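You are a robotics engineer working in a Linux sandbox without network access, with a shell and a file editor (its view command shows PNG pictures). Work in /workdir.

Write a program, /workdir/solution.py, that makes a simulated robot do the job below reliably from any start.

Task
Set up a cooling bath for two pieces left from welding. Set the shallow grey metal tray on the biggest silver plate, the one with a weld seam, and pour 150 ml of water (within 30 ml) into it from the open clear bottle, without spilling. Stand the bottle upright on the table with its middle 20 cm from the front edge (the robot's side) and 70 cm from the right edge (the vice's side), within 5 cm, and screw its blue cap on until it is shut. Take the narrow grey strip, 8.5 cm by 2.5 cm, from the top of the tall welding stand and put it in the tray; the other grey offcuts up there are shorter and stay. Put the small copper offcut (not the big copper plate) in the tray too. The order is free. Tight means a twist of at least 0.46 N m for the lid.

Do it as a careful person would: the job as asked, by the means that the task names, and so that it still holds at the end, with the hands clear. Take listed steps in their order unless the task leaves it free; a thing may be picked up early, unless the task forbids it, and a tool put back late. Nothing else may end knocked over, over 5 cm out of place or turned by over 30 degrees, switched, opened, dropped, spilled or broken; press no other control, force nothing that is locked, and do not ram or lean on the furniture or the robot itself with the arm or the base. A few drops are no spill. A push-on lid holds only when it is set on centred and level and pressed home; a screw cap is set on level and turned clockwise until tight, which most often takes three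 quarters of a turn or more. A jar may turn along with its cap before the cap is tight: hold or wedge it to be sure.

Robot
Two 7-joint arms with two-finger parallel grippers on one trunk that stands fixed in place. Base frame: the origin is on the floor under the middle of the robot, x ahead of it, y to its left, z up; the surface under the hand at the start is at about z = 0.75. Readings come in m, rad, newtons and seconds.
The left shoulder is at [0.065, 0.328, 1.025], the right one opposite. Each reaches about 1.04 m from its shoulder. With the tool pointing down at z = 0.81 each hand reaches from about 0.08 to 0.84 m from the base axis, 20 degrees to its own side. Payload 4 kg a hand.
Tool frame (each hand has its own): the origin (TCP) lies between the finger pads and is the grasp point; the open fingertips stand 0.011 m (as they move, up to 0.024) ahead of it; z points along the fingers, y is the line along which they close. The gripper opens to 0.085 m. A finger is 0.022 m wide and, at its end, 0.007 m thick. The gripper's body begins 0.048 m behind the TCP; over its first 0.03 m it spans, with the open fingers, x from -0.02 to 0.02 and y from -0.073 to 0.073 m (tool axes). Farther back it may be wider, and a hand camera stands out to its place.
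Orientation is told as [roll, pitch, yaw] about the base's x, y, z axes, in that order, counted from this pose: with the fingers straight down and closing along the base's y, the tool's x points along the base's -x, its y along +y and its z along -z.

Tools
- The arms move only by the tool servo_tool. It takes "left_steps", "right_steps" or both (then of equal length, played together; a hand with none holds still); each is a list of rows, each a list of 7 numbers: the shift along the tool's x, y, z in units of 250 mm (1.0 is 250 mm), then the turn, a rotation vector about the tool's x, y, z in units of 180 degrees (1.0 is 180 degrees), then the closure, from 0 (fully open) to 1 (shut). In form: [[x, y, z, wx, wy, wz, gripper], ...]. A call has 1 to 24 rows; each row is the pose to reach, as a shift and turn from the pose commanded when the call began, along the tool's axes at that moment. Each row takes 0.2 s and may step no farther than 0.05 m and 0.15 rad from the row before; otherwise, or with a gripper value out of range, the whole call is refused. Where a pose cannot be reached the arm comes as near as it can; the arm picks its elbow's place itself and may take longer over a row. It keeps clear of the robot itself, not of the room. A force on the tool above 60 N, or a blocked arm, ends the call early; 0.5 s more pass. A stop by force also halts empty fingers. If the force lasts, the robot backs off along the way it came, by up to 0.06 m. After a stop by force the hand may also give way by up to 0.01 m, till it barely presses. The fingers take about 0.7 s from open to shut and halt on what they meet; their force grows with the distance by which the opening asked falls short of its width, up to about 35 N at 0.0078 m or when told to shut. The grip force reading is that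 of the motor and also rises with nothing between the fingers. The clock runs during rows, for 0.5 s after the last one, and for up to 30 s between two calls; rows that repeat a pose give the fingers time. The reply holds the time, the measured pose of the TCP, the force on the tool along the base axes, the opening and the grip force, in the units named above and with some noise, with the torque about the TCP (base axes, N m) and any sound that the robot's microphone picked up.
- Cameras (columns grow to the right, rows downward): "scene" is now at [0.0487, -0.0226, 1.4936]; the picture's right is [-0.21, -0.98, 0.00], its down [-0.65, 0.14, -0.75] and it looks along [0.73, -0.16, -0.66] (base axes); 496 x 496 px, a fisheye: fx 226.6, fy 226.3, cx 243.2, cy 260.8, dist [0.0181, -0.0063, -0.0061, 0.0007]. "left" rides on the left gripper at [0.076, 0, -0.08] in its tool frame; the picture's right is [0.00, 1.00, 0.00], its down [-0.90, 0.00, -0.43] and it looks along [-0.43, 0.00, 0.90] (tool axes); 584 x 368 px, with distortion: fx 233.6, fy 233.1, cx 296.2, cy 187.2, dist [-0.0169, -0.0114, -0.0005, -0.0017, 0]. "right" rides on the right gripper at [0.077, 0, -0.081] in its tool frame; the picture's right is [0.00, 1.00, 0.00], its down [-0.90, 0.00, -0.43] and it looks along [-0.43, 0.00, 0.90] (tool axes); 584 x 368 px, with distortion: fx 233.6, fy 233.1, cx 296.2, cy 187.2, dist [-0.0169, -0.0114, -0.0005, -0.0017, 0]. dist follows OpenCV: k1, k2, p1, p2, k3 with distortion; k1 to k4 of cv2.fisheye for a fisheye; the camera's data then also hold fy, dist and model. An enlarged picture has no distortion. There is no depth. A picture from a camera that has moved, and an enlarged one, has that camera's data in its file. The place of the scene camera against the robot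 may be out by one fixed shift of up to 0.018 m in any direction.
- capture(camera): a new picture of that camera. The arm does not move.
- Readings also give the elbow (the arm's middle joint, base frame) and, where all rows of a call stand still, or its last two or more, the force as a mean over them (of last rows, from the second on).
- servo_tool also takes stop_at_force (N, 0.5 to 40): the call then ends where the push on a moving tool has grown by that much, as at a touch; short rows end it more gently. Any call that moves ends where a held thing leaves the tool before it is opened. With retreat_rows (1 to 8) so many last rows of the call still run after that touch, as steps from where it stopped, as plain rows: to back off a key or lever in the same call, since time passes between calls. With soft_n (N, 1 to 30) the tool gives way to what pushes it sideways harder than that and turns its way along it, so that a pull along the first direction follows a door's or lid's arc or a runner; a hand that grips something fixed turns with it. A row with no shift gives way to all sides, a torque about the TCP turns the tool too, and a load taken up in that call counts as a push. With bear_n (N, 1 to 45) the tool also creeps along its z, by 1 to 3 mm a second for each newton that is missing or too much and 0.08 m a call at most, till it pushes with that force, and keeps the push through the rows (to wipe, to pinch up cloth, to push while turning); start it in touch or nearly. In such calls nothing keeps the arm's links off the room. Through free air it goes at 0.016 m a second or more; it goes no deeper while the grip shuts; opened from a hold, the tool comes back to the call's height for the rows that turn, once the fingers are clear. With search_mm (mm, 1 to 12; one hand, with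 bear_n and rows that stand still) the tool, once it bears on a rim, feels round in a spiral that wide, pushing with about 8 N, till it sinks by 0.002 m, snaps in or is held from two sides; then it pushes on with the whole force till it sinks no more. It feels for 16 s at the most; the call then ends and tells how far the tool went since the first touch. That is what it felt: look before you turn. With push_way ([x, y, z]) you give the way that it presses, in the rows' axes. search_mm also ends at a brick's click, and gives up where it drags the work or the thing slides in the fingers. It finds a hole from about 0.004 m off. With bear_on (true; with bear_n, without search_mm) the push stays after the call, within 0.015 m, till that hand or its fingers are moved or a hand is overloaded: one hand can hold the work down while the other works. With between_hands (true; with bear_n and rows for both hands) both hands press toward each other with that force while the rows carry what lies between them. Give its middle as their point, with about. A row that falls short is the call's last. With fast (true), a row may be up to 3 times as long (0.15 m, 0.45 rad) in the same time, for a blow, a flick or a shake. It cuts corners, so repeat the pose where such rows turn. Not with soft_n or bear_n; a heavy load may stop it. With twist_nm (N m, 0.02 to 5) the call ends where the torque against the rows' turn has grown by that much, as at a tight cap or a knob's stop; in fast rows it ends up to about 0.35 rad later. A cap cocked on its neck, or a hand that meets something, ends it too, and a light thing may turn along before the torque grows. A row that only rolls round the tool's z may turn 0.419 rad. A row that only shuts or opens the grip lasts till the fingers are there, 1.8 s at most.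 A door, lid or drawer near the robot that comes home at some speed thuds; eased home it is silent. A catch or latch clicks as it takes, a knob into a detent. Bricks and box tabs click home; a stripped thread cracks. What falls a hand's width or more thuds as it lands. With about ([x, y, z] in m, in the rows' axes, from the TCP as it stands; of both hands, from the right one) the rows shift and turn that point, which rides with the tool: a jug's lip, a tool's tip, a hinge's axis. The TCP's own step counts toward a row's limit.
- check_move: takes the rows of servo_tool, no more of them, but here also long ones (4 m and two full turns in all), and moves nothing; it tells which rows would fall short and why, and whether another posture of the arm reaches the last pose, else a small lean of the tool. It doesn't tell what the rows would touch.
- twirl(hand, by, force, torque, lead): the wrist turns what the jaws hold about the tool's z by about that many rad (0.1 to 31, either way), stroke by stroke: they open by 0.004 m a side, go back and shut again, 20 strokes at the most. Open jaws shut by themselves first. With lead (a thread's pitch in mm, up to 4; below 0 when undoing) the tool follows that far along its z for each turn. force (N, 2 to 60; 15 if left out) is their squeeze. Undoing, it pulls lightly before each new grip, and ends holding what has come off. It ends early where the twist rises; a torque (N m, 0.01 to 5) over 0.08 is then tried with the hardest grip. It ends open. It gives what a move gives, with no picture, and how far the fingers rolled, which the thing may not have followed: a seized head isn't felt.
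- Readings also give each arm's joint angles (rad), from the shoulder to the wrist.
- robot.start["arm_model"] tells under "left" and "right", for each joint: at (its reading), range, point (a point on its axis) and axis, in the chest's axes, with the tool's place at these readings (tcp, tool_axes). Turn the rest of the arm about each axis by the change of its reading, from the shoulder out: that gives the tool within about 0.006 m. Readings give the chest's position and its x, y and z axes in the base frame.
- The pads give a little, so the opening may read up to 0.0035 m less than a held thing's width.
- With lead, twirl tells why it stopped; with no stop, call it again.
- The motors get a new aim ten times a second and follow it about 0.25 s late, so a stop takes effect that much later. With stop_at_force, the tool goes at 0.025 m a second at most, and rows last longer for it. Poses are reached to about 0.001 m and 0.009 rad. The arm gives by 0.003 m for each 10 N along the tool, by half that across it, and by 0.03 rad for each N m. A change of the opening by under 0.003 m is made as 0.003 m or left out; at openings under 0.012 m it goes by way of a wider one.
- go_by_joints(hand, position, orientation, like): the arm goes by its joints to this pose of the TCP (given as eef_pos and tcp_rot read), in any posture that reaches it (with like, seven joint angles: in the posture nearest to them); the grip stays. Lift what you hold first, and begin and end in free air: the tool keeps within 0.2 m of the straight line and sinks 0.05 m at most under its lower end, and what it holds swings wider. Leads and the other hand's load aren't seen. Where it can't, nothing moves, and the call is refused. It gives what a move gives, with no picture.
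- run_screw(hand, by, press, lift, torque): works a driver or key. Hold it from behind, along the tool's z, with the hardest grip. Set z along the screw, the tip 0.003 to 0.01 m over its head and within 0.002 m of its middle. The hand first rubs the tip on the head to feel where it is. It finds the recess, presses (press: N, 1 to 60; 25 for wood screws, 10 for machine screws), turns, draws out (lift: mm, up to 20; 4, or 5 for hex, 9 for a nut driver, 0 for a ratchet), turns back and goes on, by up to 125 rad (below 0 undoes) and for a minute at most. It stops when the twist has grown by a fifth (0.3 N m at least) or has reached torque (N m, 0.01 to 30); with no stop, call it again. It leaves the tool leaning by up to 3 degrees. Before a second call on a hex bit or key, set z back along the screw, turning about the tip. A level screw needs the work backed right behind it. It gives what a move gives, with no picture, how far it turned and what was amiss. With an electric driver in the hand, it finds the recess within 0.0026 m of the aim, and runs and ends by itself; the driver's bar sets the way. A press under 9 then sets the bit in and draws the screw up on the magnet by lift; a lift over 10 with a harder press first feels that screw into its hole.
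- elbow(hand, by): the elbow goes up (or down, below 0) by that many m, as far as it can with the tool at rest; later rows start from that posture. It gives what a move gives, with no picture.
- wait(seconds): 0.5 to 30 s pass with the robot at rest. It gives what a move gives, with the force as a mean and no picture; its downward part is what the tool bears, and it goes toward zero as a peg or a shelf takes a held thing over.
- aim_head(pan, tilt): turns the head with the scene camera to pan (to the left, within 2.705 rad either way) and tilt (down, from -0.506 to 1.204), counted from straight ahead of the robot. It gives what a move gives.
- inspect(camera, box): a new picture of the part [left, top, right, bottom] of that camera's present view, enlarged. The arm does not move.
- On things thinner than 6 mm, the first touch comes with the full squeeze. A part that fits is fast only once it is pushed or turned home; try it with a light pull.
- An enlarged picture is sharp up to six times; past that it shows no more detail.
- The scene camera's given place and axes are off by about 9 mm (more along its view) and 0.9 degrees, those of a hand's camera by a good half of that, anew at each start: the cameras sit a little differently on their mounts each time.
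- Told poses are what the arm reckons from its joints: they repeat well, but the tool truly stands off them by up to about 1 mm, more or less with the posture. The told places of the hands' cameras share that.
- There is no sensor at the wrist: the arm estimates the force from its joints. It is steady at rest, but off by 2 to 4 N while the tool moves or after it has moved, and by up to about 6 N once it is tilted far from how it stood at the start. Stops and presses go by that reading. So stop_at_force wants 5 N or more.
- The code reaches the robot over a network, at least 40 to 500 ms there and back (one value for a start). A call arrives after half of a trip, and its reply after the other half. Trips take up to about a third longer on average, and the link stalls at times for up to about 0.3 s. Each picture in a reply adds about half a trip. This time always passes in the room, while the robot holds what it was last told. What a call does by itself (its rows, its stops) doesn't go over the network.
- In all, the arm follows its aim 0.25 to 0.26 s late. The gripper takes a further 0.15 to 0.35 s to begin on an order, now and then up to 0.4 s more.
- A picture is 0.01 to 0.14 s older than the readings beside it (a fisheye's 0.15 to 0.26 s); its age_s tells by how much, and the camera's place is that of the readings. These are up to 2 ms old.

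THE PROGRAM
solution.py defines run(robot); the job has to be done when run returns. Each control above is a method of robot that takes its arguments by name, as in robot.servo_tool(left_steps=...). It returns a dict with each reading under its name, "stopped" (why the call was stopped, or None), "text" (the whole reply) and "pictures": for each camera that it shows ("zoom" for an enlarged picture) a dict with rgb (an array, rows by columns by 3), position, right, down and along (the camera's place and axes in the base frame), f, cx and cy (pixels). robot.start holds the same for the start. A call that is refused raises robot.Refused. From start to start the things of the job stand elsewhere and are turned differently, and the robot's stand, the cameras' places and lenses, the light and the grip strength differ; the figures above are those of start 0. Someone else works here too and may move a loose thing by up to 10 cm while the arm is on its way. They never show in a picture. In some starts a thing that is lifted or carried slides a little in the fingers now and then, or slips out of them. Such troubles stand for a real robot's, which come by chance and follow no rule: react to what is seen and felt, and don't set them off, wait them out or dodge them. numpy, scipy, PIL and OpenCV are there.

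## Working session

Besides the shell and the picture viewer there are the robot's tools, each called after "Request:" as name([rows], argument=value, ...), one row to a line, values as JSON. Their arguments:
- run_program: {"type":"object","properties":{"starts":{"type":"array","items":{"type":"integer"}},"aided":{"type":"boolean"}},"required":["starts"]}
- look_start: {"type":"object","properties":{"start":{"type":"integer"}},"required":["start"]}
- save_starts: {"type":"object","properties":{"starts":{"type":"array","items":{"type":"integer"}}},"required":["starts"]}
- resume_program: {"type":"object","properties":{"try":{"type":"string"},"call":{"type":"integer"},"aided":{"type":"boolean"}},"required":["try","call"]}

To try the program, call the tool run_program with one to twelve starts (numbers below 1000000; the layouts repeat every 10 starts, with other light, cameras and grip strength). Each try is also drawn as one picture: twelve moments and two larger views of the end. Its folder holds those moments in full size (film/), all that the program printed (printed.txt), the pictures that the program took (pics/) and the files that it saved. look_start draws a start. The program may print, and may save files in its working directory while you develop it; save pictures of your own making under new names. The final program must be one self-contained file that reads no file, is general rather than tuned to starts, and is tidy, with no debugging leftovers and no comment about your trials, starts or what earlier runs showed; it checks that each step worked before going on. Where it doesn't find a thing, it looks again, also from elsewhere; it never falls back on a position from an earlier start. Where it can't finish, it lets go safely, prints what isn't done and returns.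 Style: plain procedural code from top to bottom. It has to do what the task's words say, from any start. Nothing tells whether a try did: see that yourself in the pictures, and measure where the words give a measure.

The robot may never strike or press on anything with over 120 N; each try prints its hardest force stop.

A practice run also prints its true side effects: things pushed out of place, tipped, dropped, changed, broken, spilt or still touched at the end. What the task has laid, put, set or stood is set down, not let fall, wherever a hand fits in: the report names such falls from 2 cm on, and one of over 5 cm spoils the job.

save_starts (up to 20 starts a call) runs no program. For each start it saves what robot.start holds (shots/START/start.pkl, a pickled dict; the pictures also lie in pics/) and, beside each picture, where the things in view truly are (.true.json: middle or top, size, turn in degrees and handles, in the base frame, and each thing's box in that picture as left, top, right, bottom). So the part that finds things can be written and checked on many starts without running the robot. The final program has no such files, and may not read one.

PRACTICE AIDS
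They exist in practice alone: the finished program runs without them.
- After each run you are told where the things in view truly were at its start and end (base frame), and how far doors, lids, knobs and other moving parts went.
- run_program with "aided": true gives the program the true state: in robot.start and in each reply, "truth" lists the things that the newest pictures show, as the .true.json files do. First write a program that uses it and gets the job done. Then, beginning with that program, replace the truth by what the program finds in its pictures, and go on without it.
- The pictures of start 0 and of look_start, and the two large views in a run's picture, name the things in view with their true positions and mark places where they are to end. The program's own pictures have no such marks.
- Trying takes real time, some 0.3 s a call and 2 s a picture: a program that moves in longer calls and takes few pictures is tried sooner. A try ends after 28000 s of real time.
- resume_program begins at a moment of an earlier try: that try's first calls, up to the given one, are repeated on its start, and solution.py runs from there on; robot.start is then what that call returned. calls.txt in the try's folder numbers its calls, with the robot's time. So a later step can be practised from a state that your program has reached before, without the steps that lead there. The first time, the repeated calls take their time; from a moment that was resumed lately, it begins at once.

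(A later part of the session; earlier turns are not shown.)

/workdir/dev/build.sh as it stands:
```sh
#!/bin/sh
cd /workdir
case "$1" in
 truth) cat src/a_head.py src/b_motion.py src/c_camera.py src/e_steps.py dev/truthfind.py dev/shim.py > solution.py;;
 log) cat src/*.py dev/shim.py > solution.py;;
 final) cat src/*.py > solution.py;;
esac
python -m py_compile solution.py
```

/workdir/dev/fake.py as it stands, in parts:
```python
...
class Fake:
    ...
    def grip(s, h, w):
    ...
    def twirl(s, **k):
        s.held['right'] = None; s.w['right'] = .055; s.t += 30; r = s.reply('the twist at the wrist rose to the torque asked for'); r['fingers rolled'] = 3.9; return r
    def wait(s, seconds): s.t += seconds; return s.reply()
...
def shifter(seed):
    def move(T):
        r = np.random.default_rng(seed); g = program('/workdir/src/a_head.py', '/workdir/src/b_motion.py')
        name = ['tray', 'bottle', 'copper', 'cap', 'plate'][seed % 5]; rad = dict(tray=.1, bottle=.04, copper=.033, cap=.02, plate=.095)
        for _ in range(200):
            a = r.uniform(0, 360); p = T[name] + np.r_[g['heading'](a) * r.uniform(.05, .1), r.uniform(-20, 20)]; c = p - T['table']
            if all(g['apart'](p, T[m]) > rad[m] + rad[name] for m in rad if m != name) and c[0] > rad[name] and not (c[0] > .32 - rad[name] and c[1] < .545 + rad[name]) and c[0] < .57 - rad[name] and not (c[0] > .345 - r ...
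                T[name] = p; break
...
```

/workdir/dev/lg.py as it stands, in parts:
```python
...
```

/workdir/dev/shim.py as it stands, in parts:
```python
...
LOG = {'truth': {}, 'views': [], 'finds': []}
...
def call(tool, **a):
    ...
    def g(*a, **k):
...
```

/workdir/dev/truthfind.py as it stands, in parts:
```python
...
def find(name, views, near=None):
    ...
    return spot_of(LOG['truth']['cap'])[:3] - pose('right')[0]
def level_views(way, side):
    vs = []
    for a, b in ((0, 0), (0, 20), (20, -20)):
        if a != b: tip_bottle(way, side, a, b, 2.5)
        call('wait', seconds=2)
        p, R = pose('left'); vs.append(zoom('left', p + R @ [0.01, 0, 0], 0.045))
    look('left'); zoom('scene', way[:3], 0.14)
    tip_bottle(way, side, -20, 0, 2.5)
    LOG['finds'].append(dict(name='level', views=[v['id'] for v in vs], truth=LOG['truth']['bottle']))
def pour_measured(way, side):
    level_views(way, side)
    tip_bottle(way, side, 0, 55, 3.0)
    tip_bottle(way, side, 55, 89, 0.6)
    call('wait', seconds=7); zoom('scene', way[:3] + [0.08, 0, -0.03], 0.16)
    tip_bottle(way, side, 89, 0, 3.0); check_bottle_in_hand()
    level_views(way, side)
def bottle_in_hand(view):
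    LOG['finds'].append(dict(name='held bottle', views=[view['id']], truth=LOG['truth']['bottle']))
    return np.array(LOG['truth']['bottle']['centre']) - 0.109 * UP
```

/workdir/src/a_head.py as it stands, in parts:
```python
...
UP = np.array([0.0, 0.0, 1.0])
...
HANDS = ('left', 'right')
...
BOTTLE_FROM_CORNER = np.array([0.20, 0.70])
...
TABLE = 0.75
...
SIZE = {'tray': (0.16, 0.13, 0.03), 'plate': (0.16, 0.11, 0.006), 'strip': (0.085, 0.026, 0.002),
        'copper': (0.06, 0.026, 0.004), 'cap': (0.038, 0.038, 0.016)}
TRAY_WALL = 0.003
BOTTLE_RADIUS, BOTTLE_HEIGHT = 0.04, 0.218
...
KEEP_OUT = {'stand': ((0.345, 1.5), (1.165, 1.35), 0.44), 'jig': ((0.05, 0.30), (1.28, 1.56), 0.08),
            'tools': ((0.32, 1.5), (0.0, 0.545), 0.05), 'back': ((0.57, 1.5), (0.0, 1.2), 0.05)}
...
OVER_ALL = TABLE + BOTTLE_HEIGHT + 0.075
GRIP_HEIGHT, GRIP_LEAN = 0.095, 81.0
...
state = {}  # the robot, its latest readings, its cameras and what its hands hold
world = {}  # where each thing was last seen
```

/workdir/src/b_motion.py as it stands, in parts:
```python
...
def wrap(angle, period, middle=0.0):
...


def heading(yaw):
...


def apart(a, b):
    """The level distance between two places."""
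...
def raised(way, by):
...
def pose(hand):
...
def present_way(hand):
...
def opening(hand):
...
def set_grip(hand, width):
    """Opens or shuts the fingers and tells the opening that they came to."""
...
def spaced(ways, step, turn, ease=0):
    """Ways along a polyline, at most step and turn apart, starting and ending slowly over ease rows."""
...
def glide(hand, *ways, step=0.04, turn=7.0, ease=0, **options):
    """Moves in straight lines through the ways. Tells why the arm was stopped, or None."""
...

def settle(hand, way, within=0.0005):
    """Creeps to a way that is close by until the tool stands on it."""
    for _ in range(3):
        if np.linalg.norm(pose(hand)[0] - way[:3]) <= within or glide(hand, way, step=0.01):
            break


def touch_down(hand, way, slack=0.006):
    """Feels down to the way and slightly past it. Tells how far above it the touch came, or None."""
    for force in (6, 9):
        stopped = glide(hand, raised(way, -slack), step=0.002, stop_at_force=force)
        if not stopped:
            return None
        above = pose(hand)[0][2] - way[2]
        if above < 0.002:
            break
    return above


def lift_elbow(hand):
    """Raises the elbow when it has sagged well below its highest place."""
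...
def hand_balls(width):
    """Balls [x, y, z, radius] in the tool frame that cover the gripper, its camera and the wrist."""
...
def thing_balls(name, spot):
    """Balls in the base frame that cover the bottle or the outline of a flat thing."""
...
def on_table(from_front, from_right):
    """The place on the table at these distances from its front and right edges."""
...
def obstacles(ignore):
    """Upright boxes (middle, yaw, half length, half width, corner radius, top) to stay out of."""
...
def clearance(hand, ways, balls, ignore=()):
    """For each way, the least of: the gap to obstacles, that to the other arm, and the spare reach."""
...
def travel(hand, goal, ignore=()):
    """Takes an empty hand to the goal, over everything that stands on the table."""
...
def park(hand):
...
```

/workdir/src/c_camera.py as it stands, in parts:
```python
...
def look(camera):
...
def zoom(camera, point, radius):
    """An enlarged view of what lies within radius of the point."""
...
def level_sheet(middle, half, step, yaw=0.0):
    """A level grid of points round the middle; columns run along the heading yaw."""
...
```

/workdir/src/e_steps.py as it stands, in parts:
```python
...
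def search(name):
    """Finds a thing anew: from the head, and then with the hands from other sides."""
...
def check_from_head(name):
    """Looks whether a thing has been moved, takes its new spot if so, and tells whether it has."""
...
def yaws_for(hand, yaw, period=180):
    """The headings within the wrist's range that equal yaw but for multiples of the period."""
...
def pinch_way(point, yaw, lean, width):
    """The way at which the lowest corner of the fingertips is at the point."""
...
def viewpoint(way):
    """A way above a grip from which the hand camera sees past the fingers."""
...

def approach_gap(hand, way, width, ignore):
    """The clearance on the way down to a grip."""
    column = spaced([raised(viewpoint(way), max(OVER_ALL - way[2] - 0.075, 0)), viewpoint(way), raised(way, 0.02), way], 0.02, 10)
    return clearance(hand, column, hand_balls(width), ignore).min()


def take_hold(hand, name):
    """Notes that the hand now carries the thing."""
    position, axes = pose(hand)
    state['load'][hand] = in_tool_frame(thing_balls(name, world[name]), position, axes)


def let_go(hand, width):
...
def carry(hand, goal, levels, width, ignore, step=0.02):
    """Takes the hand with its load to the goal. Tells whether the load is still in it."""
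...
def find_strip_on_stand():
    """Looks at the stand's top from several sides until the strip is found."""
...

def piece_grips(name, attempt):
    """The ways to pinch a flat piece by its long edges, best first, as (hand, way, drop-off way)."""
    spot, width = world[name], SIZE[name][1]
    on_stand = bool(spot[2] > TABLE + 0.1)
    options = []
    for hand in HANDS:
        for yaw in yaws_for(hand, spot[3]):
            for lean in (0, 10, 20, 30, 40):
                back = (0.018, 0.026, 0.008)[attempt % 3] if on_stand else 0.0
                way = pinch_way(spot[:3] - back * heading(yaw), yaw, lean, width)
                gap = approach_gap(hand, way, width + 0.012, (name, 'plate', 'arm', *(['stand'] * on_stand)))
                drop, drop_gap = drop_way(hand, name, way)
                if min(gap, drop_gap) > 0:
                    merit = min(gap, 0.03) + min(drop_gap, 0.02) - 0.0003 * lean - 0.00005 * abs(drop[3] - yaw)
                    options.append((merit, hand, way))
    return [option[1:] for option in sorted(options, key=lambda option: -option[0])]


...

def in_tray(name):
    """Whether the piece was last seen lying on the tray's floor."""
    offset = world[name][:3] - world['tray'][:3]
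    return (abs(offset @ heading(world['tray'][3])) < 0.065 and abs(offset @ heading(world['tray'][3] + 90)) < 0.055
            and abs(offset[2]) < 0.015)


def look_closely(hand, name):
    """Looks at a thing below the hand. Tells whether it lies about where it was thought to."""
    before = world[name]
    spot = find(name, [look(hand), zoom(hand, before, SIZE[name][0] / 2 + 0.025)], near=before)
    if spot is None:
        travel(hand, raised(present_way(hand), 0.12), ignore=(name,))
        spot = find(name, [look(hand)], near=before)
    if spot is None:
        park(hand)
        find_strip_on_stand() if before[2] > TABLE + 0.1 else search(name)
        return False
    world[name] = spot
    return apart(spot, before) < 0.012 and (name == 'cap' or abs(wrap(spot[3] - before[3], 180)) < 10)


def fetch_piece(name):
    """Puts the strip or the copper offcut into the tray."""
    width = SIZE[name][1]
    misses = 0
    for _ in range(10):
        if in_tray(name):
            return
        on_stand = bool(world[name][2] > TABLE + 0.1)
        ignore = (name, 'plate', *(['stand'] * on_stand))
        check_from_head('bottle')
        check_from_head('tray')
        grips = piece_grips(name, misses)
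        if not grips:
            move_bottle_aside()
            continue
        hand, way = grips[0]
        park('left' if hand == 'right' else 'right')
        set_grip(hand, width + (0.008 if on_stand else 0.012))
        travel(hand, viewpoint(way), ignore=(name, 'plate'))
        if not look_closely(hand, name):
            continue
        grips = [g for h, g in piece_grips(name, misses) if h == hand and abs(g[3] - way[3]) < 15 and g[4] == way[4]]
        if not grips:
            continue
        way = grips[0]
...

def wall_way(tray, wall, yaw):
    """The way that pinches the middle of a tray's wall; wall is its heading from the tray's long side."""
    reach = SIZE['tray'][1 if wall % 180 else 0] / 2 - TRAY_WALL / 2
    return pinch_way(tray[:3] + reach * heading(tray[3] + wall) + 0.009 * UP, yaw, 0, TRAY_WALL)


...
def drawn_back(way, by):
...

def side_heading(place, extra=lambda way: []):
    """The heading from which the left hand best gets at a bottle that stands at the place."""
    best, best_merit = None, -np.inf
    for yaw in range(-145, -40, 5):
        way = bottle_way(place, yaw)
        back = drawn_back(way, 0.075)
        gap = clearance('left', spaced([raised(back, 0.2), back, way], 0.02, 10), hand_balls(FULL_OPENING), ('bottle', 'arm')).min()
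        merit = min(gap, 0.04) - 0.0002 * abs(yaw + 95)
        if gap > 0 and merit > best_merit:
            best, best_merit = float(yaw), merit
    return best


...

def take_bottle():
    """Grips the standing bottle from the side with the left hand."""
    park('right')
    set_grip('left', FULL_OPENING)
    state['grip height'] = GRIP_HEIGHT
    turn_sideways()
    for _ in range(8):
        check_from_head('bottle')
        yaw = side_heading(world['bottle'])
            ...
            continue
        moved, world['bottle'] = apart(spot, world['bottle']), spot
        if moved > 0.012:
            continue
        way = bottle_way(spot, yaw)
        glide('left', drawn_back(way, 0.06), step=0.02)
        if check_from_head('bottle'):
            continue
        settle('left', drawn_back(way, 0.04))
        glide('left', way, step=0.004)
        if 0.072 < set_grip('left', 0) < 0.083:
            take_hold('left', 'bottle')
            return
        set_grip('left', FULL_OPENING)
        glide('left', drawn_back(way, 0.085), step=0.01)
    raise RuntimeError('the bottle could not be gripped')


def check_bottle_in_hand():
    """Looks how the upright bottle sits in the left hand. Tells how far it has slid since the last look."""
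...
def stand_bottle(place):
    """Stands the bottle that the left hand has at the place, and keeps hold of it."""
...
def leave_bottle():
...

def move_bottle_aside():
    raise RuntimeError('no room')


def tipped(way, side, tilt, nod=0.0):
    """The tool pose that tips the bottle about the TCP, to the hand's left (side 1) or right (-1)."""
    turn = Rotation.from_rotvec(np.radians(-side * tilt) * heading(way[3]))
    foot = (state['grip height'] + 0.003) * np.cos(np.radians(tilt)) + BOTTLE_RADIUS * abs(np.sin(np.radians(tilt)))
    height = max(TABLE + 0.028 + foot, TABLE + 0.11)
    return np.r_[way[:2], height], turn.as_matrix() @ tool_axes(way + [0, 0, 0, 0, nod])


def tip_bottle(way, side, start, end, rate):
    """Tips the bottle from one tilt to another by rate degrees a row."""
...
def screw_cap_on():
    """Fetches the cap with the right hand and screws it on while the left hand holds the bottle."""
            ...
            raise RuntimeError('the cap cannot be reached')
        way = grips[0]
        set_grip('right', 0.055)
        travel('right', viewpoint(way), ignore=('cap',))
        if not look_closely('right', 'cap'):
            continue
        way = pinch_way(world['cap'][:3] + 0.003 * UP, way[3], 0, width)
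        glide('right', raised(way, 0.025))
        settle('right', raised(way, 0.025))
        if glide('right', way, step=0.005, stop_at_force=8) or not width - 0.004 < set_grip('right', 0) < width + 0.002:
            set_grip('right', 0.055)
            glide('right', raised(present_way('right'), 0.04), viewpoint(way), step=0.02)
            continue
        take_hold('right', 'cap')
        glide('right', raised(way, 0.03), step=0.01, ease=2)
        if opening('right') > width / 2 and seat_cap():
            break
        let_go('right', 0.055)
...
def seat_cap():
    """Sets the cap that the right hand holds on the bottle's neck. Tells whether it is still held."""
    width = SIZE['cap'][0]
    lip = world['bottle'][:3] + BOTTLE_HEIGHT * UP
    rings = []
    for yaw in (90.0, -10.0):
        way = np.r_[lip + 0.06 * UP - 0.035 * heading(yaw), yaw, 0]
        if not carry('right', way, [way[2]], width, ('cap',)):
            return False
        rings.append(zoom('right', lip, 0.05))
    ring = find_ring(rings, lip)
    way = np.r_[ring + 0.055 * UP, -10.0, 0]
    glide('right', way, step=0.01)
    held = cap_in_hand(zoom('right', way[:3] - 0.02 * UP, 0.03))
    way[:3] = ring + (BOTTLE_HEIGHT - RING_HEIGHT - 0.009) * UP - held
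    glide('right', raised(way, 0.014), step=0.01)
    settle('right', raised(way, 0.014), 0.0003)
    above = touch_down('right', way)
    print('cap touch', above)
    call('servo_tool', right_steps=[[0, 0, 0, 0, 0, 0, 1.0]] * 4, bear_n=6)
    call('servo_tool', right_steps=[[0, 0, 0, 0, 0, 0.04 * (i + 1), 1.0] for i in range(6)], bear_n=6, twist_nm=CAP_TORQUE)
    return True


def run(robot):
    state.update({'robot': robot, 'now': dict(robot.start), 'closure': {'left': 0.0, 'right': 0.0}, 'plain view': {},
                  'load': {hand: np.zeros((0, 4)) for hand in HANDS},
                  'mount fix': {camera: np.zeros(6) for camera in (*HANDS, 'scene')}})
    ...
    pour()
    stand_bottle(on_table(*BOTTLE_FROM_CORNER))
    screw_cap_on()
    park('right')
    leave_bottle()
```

```bash
cd /workdir; python - <<'E'
s=open('src/e_steps.py').read()
def swap(a,b,new):
    global s
    i=s.index(a); j=s.index(b,i); s=s[:i]+new+s[j:]
swap("def approach_gap","def take_hold",'''def approach_gap(hand, way, width, ignore):
    """The clearance on the way down to a grip."""
    top = raised(viewpoint(way), max(OVER_ALL - viewpoint(way)[2], 0))
    column = np.vstack([top, spaced([top, viewpoint(way), raised(way, 0.02), way], 0.02, 10)])
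    return clearance(hand, column, hand_balls(width), ignore).min()


''')
swap("def piece_grips","def in_tray",'''def on_stand(spot):
    return bool(spot[2] > TABLE + 0.1)


def piece_grips(name, misses):
    """The ways to pinch a flat piece by its long edges, best first, as (hand, way)."""
    spot, width = world[name], SIZE[name][1]
    ignore = (name, 'plate', 'arm', 'stand') if on_stand(spot) else (name, 'plate', 'arm')
    back = (0.018, 0.026, 0.008)[misses % 3] if on_stand(spot) else (0.0, 0.014, -0.014)[misses % 3]
    options = []
    for hand in HANDS:
        for yaw in yaws_for(hand, spot[3]):
            for lean in (0, 10, 20, 30, 40):
                way = pinch_way(spot[:3] - back * heading(yaw), yaw, lean, width)
                gap = approach_gap(hand, way, width + 0.012, ignore)
                drop, merit = drop_way(hand, name, way) if gap > 0 else (None, 0)
                if drop is not None:
                    options.append((merit + min(gap, 0.03) - 0.0003 * lean, hand, way))
    return [option[1:] for option in sorted(options, key=lambda option: -option[0])]


def drop_way(hand, name, grip):
    """The best way to lay a piece that was taken at the way grip on the tray's floor, and its merit."""
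    tray, other = world['tray'], 'copper' if name == 'strip' else 'strip'
    taken = thing_balls(other, world[other])[:, :3] if other in world else np.zeros((1, 3))
    best, best_merit = None, -np.inf
    for side, reach in ((90, 0.022), (270, 0.022), (0, 0.028), (180, 0.028)):
        bed = np.r_[tray[:3] + reach * heading(tray[3] + side) + TRAY_WALL * UP, tray[3] + side + 90]
        overlaps = np.linalg.norm(thing_balls(name, bed)[:, None, :3] - taken, axis=-1).min() < 0.034
        for yaw in yaws_for(hand, bed[3]):
            turn = Rotation.from_euler('z', yaw - grip[3], degrees=True)
            way = np.r_[bed[:3] + turn.apply(grip[:3] - world[name][:3]), yaw, grip[4]]
            gap = approach_gap(hand, way, SIZE[name][1] + 0.012, ('tray', 'strip', 'copper', 'plate', 'arm'))
            merit = min(gap, 0.02) - 0.00005 * abs(yaw - grip[3]) - overlaps
            if gap > 0 and merit > best_merit:
                best, best_merit = way, merit
    return best, best_merit


''')
s=s.replace("find_strip_on_stand() if before[2] > TABLE + 0.1 else search(name)","find_strip_on_stand() if on_stand(before) else search(name)")
swap("def fetch_piece","def wall_way",'''def other_hand(hand):
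    return 'left' if hand == 'right' else 'right'


def fetch_piece(name):
    """Puts the strip or the copper offcut into the tray."""
    width = SIZE[name][1]
    misses = 0
    for _ in range(10):
        if in_tray(name):
            return
        check_from_head('bottle')
        check_from_head('tray')
        grips = piece_grips(name, misses)
        if not grips:
            move_bottle_aside()
            continue
        hand, way = grips[0]
        park(other_hand(hand))
        set_grip(hand, width + (0.008 if on_stand(world[name]) else 0.012))
        travel(hand, viewpoint(way), ignore=(name, 'plate'))
        if not look_closely(hand, name):
            continue
        grips = [g for h, g in piece_grips(name, misses) if h == hand and abs(g[3] - way[3]) < 15 and g[4] == way[4]]
        if not grips:
            continue
        way = grips[0]
        glide(hand, raised(way, 0.035))
        glide(hand, raised(way, 0.005), step=0.005, stop_at_force=10)
        above = touch_down(hand, way)
        if above is not None and above < 0.0025:
            glide(hand, raised(present_way(hand), 0.0006))
            set_grip(hand, 0)
        if not width - 0.004 < opening(hand) < width + 0.003:
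            misses += 1
            set_grip(hand, width + 0.012)
            glide(hand, raised(present_way(hand), 0.04), viewpoint(way), step=0.02)
            continue
        take_hold(hand, name)
        if lay_in_tray(hand, name, present_way(hand)):
            look_closely(hand, name)
        else:
            find_dropped(hand, name)
    raise RuntimeError('it could not be gripped')


def find_dropped(hand, name):
    """Looks for a thing that has just slipped out of the hand."""
    let_go(hand, SIZE[name][1] + 0.012)
    park(hand)
    find_strip_on_stand() if on_stand(world[name]) else search(name)


def lay_in_tray(hand, name, grip):
    """Carries a piece that the hand has just gripped to the tray and sets it down. Tells whether it got there."""
    width = SIZE[name][1]
    glide(hand, raised(grip, 0.05), step=0.01, ease=2)
    if on_stand(world[name]) and opening(hand) > width / 2:
        edge = on_table(KEEP_OUT['stand'][0][0] - 0.11, KEEP_OUT['stand'][1][0] - 0.03)
        glide(hand, np.r_[edge[:2], grip[2] + 0.05, grip[3:]], step=0.02, ease=3)
    for _ in range(4):
        if opening(hand) < width / 2:
            return False
        check_from_head('bottle')
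        drop = drop_way(hand, name, grip)[0]
        if drop is None:
            break
        if not carry(hand, raised(drop, 0.05), [TABLE + 0.08, OVER_ALL], width, (name, 'plate')):
            return False
        before = world['tray']
        seen = find('tray', [look(hand), zoom('scene', before, 0.2)], near=before)
        world['tray'] = before if seen is None else seen
        if apart(world['tray'], before) < 0.006 and abs(wrap(world['tray'][3] - before[3], 180)) < 8:
            glide(hand, raised(drop, 0.014), step=0.01)
            touch_down(hand, drop)
            if opening(hand) < width / 2:
                return False
            let_go(hand, width + 0.010)
            turn = Rotation.from_euler('z', drop[3] - grip[3], degrees=True)
            world[name] = np.r_[drop[:3] - turn.apply(grip[:3] - world[name][:3]), drop[3]]
            glide(hand, raised(drop, 0.04), viewpoint(drop), step=0.02)
            return True
    raise RuntimeError('there is no room to lay it in the tray')


''')
s=s.replace("park('left' if hand == 'right' else 'right')","park(other_hand(hand))")
s=s.replace("def side_heading(place, extra=lambda way: []):","def side_heading(place):")
s=s.replace("        settle('left', drawn_back(way, 0.04))\n","        glide('left', drawn_back(way, 0.04), step=0.01)\n")
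s=s.replace("        settle('right', raised(way, 0.025))\n","").replace("    settle('right', raised(way, 0.014), 0.0003)\n","")
swap("def move_bottle_aside","def tipped",'''def room_at(place):
    """The level gap between a bottle standing at the place and the nearest other thing or table edge."""
    gaps = [(place[:3] - on_table(0, 0)) @ heading(world['table'][3])]
    for middle, yaw, half_length, half_width, _, _ in obstacles(('bottle',)):
        offset = place[:2] - middle
        gaps.append(np.hypot(max(abs(offset @ heading(yaw)[:2]) - half_length, 0),
                             max(abs(offset @ heading(yaw + 90)[:2]) - half_width, 0)))
    return min(gaps) - BOTTLE_RADIUS


def free_place(goal, room):
    """The place nearest to the goal where the left hand can stand the bottle with that much room round it."""
    places = level_sheet(goal, (0.16, 0.3), 0.01).reshape(-1, 3)
    for place in sorted(places, key=lambda place: apart(place, goal)):
        if room(place) and side_heading(place) is not None:
            return place
    raise RuntimeError('there is no room for the bottle')


def move_bottle_aside():
    """Stands the bottle away from everything else, to make room for the hands."""
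    before = world['bottle']
    take_bottle()
    stand_bottle(free_place(on_table(0.12, 0.80), lambda place: room_at(place) > 0.075 and apart(place, before) > 0.06))
    leave_bottle()
    turn_downward()


''')
s=s.replace('''def take_bottle():''','''def turn_downward():
    """Turns the left hand back from level and parks it."""
    travel('left', np.array([0.42, -0.12, 1.08, -90.0, GRIP_LEAN]))
    glide('left', np.array([0.50, -0.10, 1.08, -44.0, GRIP_LEAN]), np.array([0.42, -0.02, 1.10, -44.0, 0.0]))
    lift_elbow('left')
    park('left')


def take_bottle():''')
s=s.replace('''    stand_bottle(on_table(*BOTTLE_FROM_CORNER))
    screw_cap_on()
    park('right')
    leave_bottle()''','''    goal = on_table(*BOTTLE_FROM_CORNER)
    check_from_head('cap')
    stand_bottle(free_place(goal, lambda place: room_at(place) > 0.02 and apart(place, world['cap']) > 0.115))
    screw_cap_on()
    park('right')
    if apart(world['bottle'], goal) > 0.02:
        stand_bottle(free_place(goal, lambda place: room_at(place) > 0.006))
    leave_bottle()''')
open('src/e_steps.py','w').write(s)
s=open('src/b_motion.py').read()
swap("def settle","def touch_down","")
open('src/b_motion.py','w').write(s)
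E
OMP_NUM_THREADS=1 python dev/fake.py;  OMP_NUM_THREADS=1 python dev/fake.py 0 150
```

```text
(0, None)  True 95 calls 240 s cpu 2 ['lay_in_t l s', 'lay_in_t l c', 'set_tray r', 'stand_bo'] []  []
(1, None)  True 95 calls 248 s cpu 3 ['lay_in_t l s', 'lay_in_t l c', 'set_tray r', 'stand_bo'] []  []
(2, None)  True 96 calls 256 s cpu 3 ['lay_in_t l s', 'lay_in_t l c', 'set_tray r', 'stand_bo'] []  []
(3, None)  True 96 calls 249 s cpu 3 ['lay_in_t l s', 'lay_in_t l c', 'set_tray r', 'stand_bo'] []  []
(4, None)  True 97 calls 253 s cpu 3 ['lay_in_t l s', 'lay_in_t r c', 'set_tray r', 'stand_bo'] []  []
(5, None)  True 96 calls 252 s cpu 4 ['lay_in_t l s', 'lay_in_t l c', 'set_tray r', 'stand_bo'] []  []
(6, None)  True 97 calls 254 s cpu 5 ['lay_in_t l s', 'lay_in_t l c', 'set_tray r', 'stand_bo'] []  []
(7, None)  True 96 calls 256 s cpu 3 ['lay_in_t l s', 'lay_in_t l c', 'set_tray r', 'stand_bo'] []  []
(8, None)  True 94 calls 244 s cpu 2 ['lay_in_t l s', 'lay_in_t r c', 'set_tray r', 'stand_bo'] []  []
(9, None)  True 97 calls 258 s cpu 4 ['lay_in_t l s', 'lay_in_t l c', 'set_tray r', 'stand_bo'] []  []
bad 0 of 10
(2, 14) plate False 219 calls 505 s cpu 3 ['lay_in_t l s', 'lay_in_t l c', 'set_tray l', 'move_bot', 'stand_bo', 'move_bot', 'stand_bo', 'move_bot', 'stand_bo', 'move_bot', 'stand_bo', 'move_bot', 'stand_bo', 'move_bot', 'stand_bo', 'move_bot', 'stand_bo', 'move_bot', 'stand_bo', 'move_bot', 'stand_bo'] [] RuntimeError('the tray is not on the plate') move_tray:346 []
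(3, 18) cap False 98 calls 252 s cpu 4 ['lay_in_t l s', 'lay_in_t l c', 'set_tray r', 'stand_bo', 'stand_bo'] []  []
(7, 39) plate False 97 calls 258 s cpu 3 ['lay_in_t l s', 'lay_in_t l c', 'set_tray r', 'stand_bo', 'stand_bo'] []  []
(9, 48) cap False 100 calls 263 s cpu 4 ['lay_in_t l s', 'lay_in_t l c', 'set_tray r', 'stand_bo', 'stand_bo'] []  []
(1, 58) cap False 99 calls 259 s cpu 3 ['lay_in_t l s', 'lay_in_t l c', 'set_tray r', 'stand_bo', 'stand_bo'] []  []
(5, 78) cap False 99 calls 255 s cpu 4 ['lay_in_t l s', 'lay_in_t l c', 'set_tray r', 'stand_bo', 'stand_bo'] []  []
(6, 83) cap False 99 calls 257 s cpu 5 ['lay_in_t l s', 'lay_in_t l c', 'set_tray r', 'stand_bo', 'stand_bo'] []  []
(7, 88) cap False 99 calls 262 s cpu 3 ['lay_in_t l s', 'lay_in_t l c', 'set_tray r', 'stand_bo', 'stand_bo'] []  []
(7, 89) plate False 98 calls 261 s cpu 3 ['lay_in_t l s', 'lay_in_t l c', 'set_tray r', 'stand_bo', 'stand_bo'] []  []
(8, 93) cap False 98 calls 254 s cpu 3 ['lay_in_t l s', 'lay_in_t r c', 'set_tray r', 'stand_bo', 'stand_bo'] []  []
(9, 98) cap False 99 calls 262 s cpu 4 ['lay_in_t l s', 'lay_in_t l c', 'set_tray r', 'stand_bo', 'stand_bo'] []  []
(0, 103) cap False 100 calls 255 s cpu 3 ['lay_in_t l s', 'lay_in_t l c', 'set_tray r', 'stand_bo', 'stand_bo'] []  []
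(2, 114) plate False 97 calls 256 s cpu 3 ['lay_in_t l s', 'lay_in_t l c', 'set_tray r', 'stand_bo', 'stand_bo'] []  []
(3, 118) cap False 99 calls 256 s cpu 4 ['lay_in_t l s', 'lay_in_t l c', 'set_tray r', 'stand_bo', 'stand_bo'] []  []
(8, 143) cap False 100 calls 258 s cpu 3 ['lay_in_t l s', 'lay_in_t r c', 'set_tray r', 'stand_bo', 'stand_bo'] []  []
bad 15 of 150
```

```bash
cd /workdir; python - <<'E'
s=open('dev/fake.py').read()
s=s.replace("s.held['right'] = None; s.w['right'] = .055;","s.held['left']['cap'] = (s.R['left'].T @ (s.T['cap'][:3] - s.P['left']), 0); s.held['right'] = None; s.w['right'] = .055;")
open('dev/fake.py','w').write(s)
s=open('dev/truthfind.py').read()
a=s.index("def level_views"); b=s.index("def bottle_in_hand")
s=s[:a]+'''def level_views(way, side):
    vs = []
    for a, b in ((0, 0), (0, 20), (20, -20)):
        if a != b: tip_bottle(way, side, a, b, 2.5)
        call('wait', seconds=2)
        p, R = pose('left')
        if b == 0: vs.append(look('left'))
        vs.append(zoom('left', p + R @ [0.005, 0, 0], 0.05))
    tip_bottle(way, side, -20, 0, 2.5)
    LOG['finds'].append(dict(name='level', views=[v['id'] for v in vs], truth=LOG['truth']['bottle'], grip=state['grip height']))
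def pour_measured(way, side):
    level_views(way, side)
    for end in (86.5, 90.0):
        tip_bottle(way, side, 0, 55, 3.0)
        tip_bottle(way, side, 55, end, 0.6)
        call('wait', seconds=7); v = look('left')
        LOG['finds'].append(dict(name='tilted', views=[v['id']], truth=LOG['truth']['bottle'], end=end))
        tip_bottle(way, side, end, 0, 3.0); check_bottle_in_hand()
        level_views(way, side)
'''+s[b:]
open('dev/truthfind.py','w').write(s)
E
dev/build.sh truth
```

```text
(no output)
```

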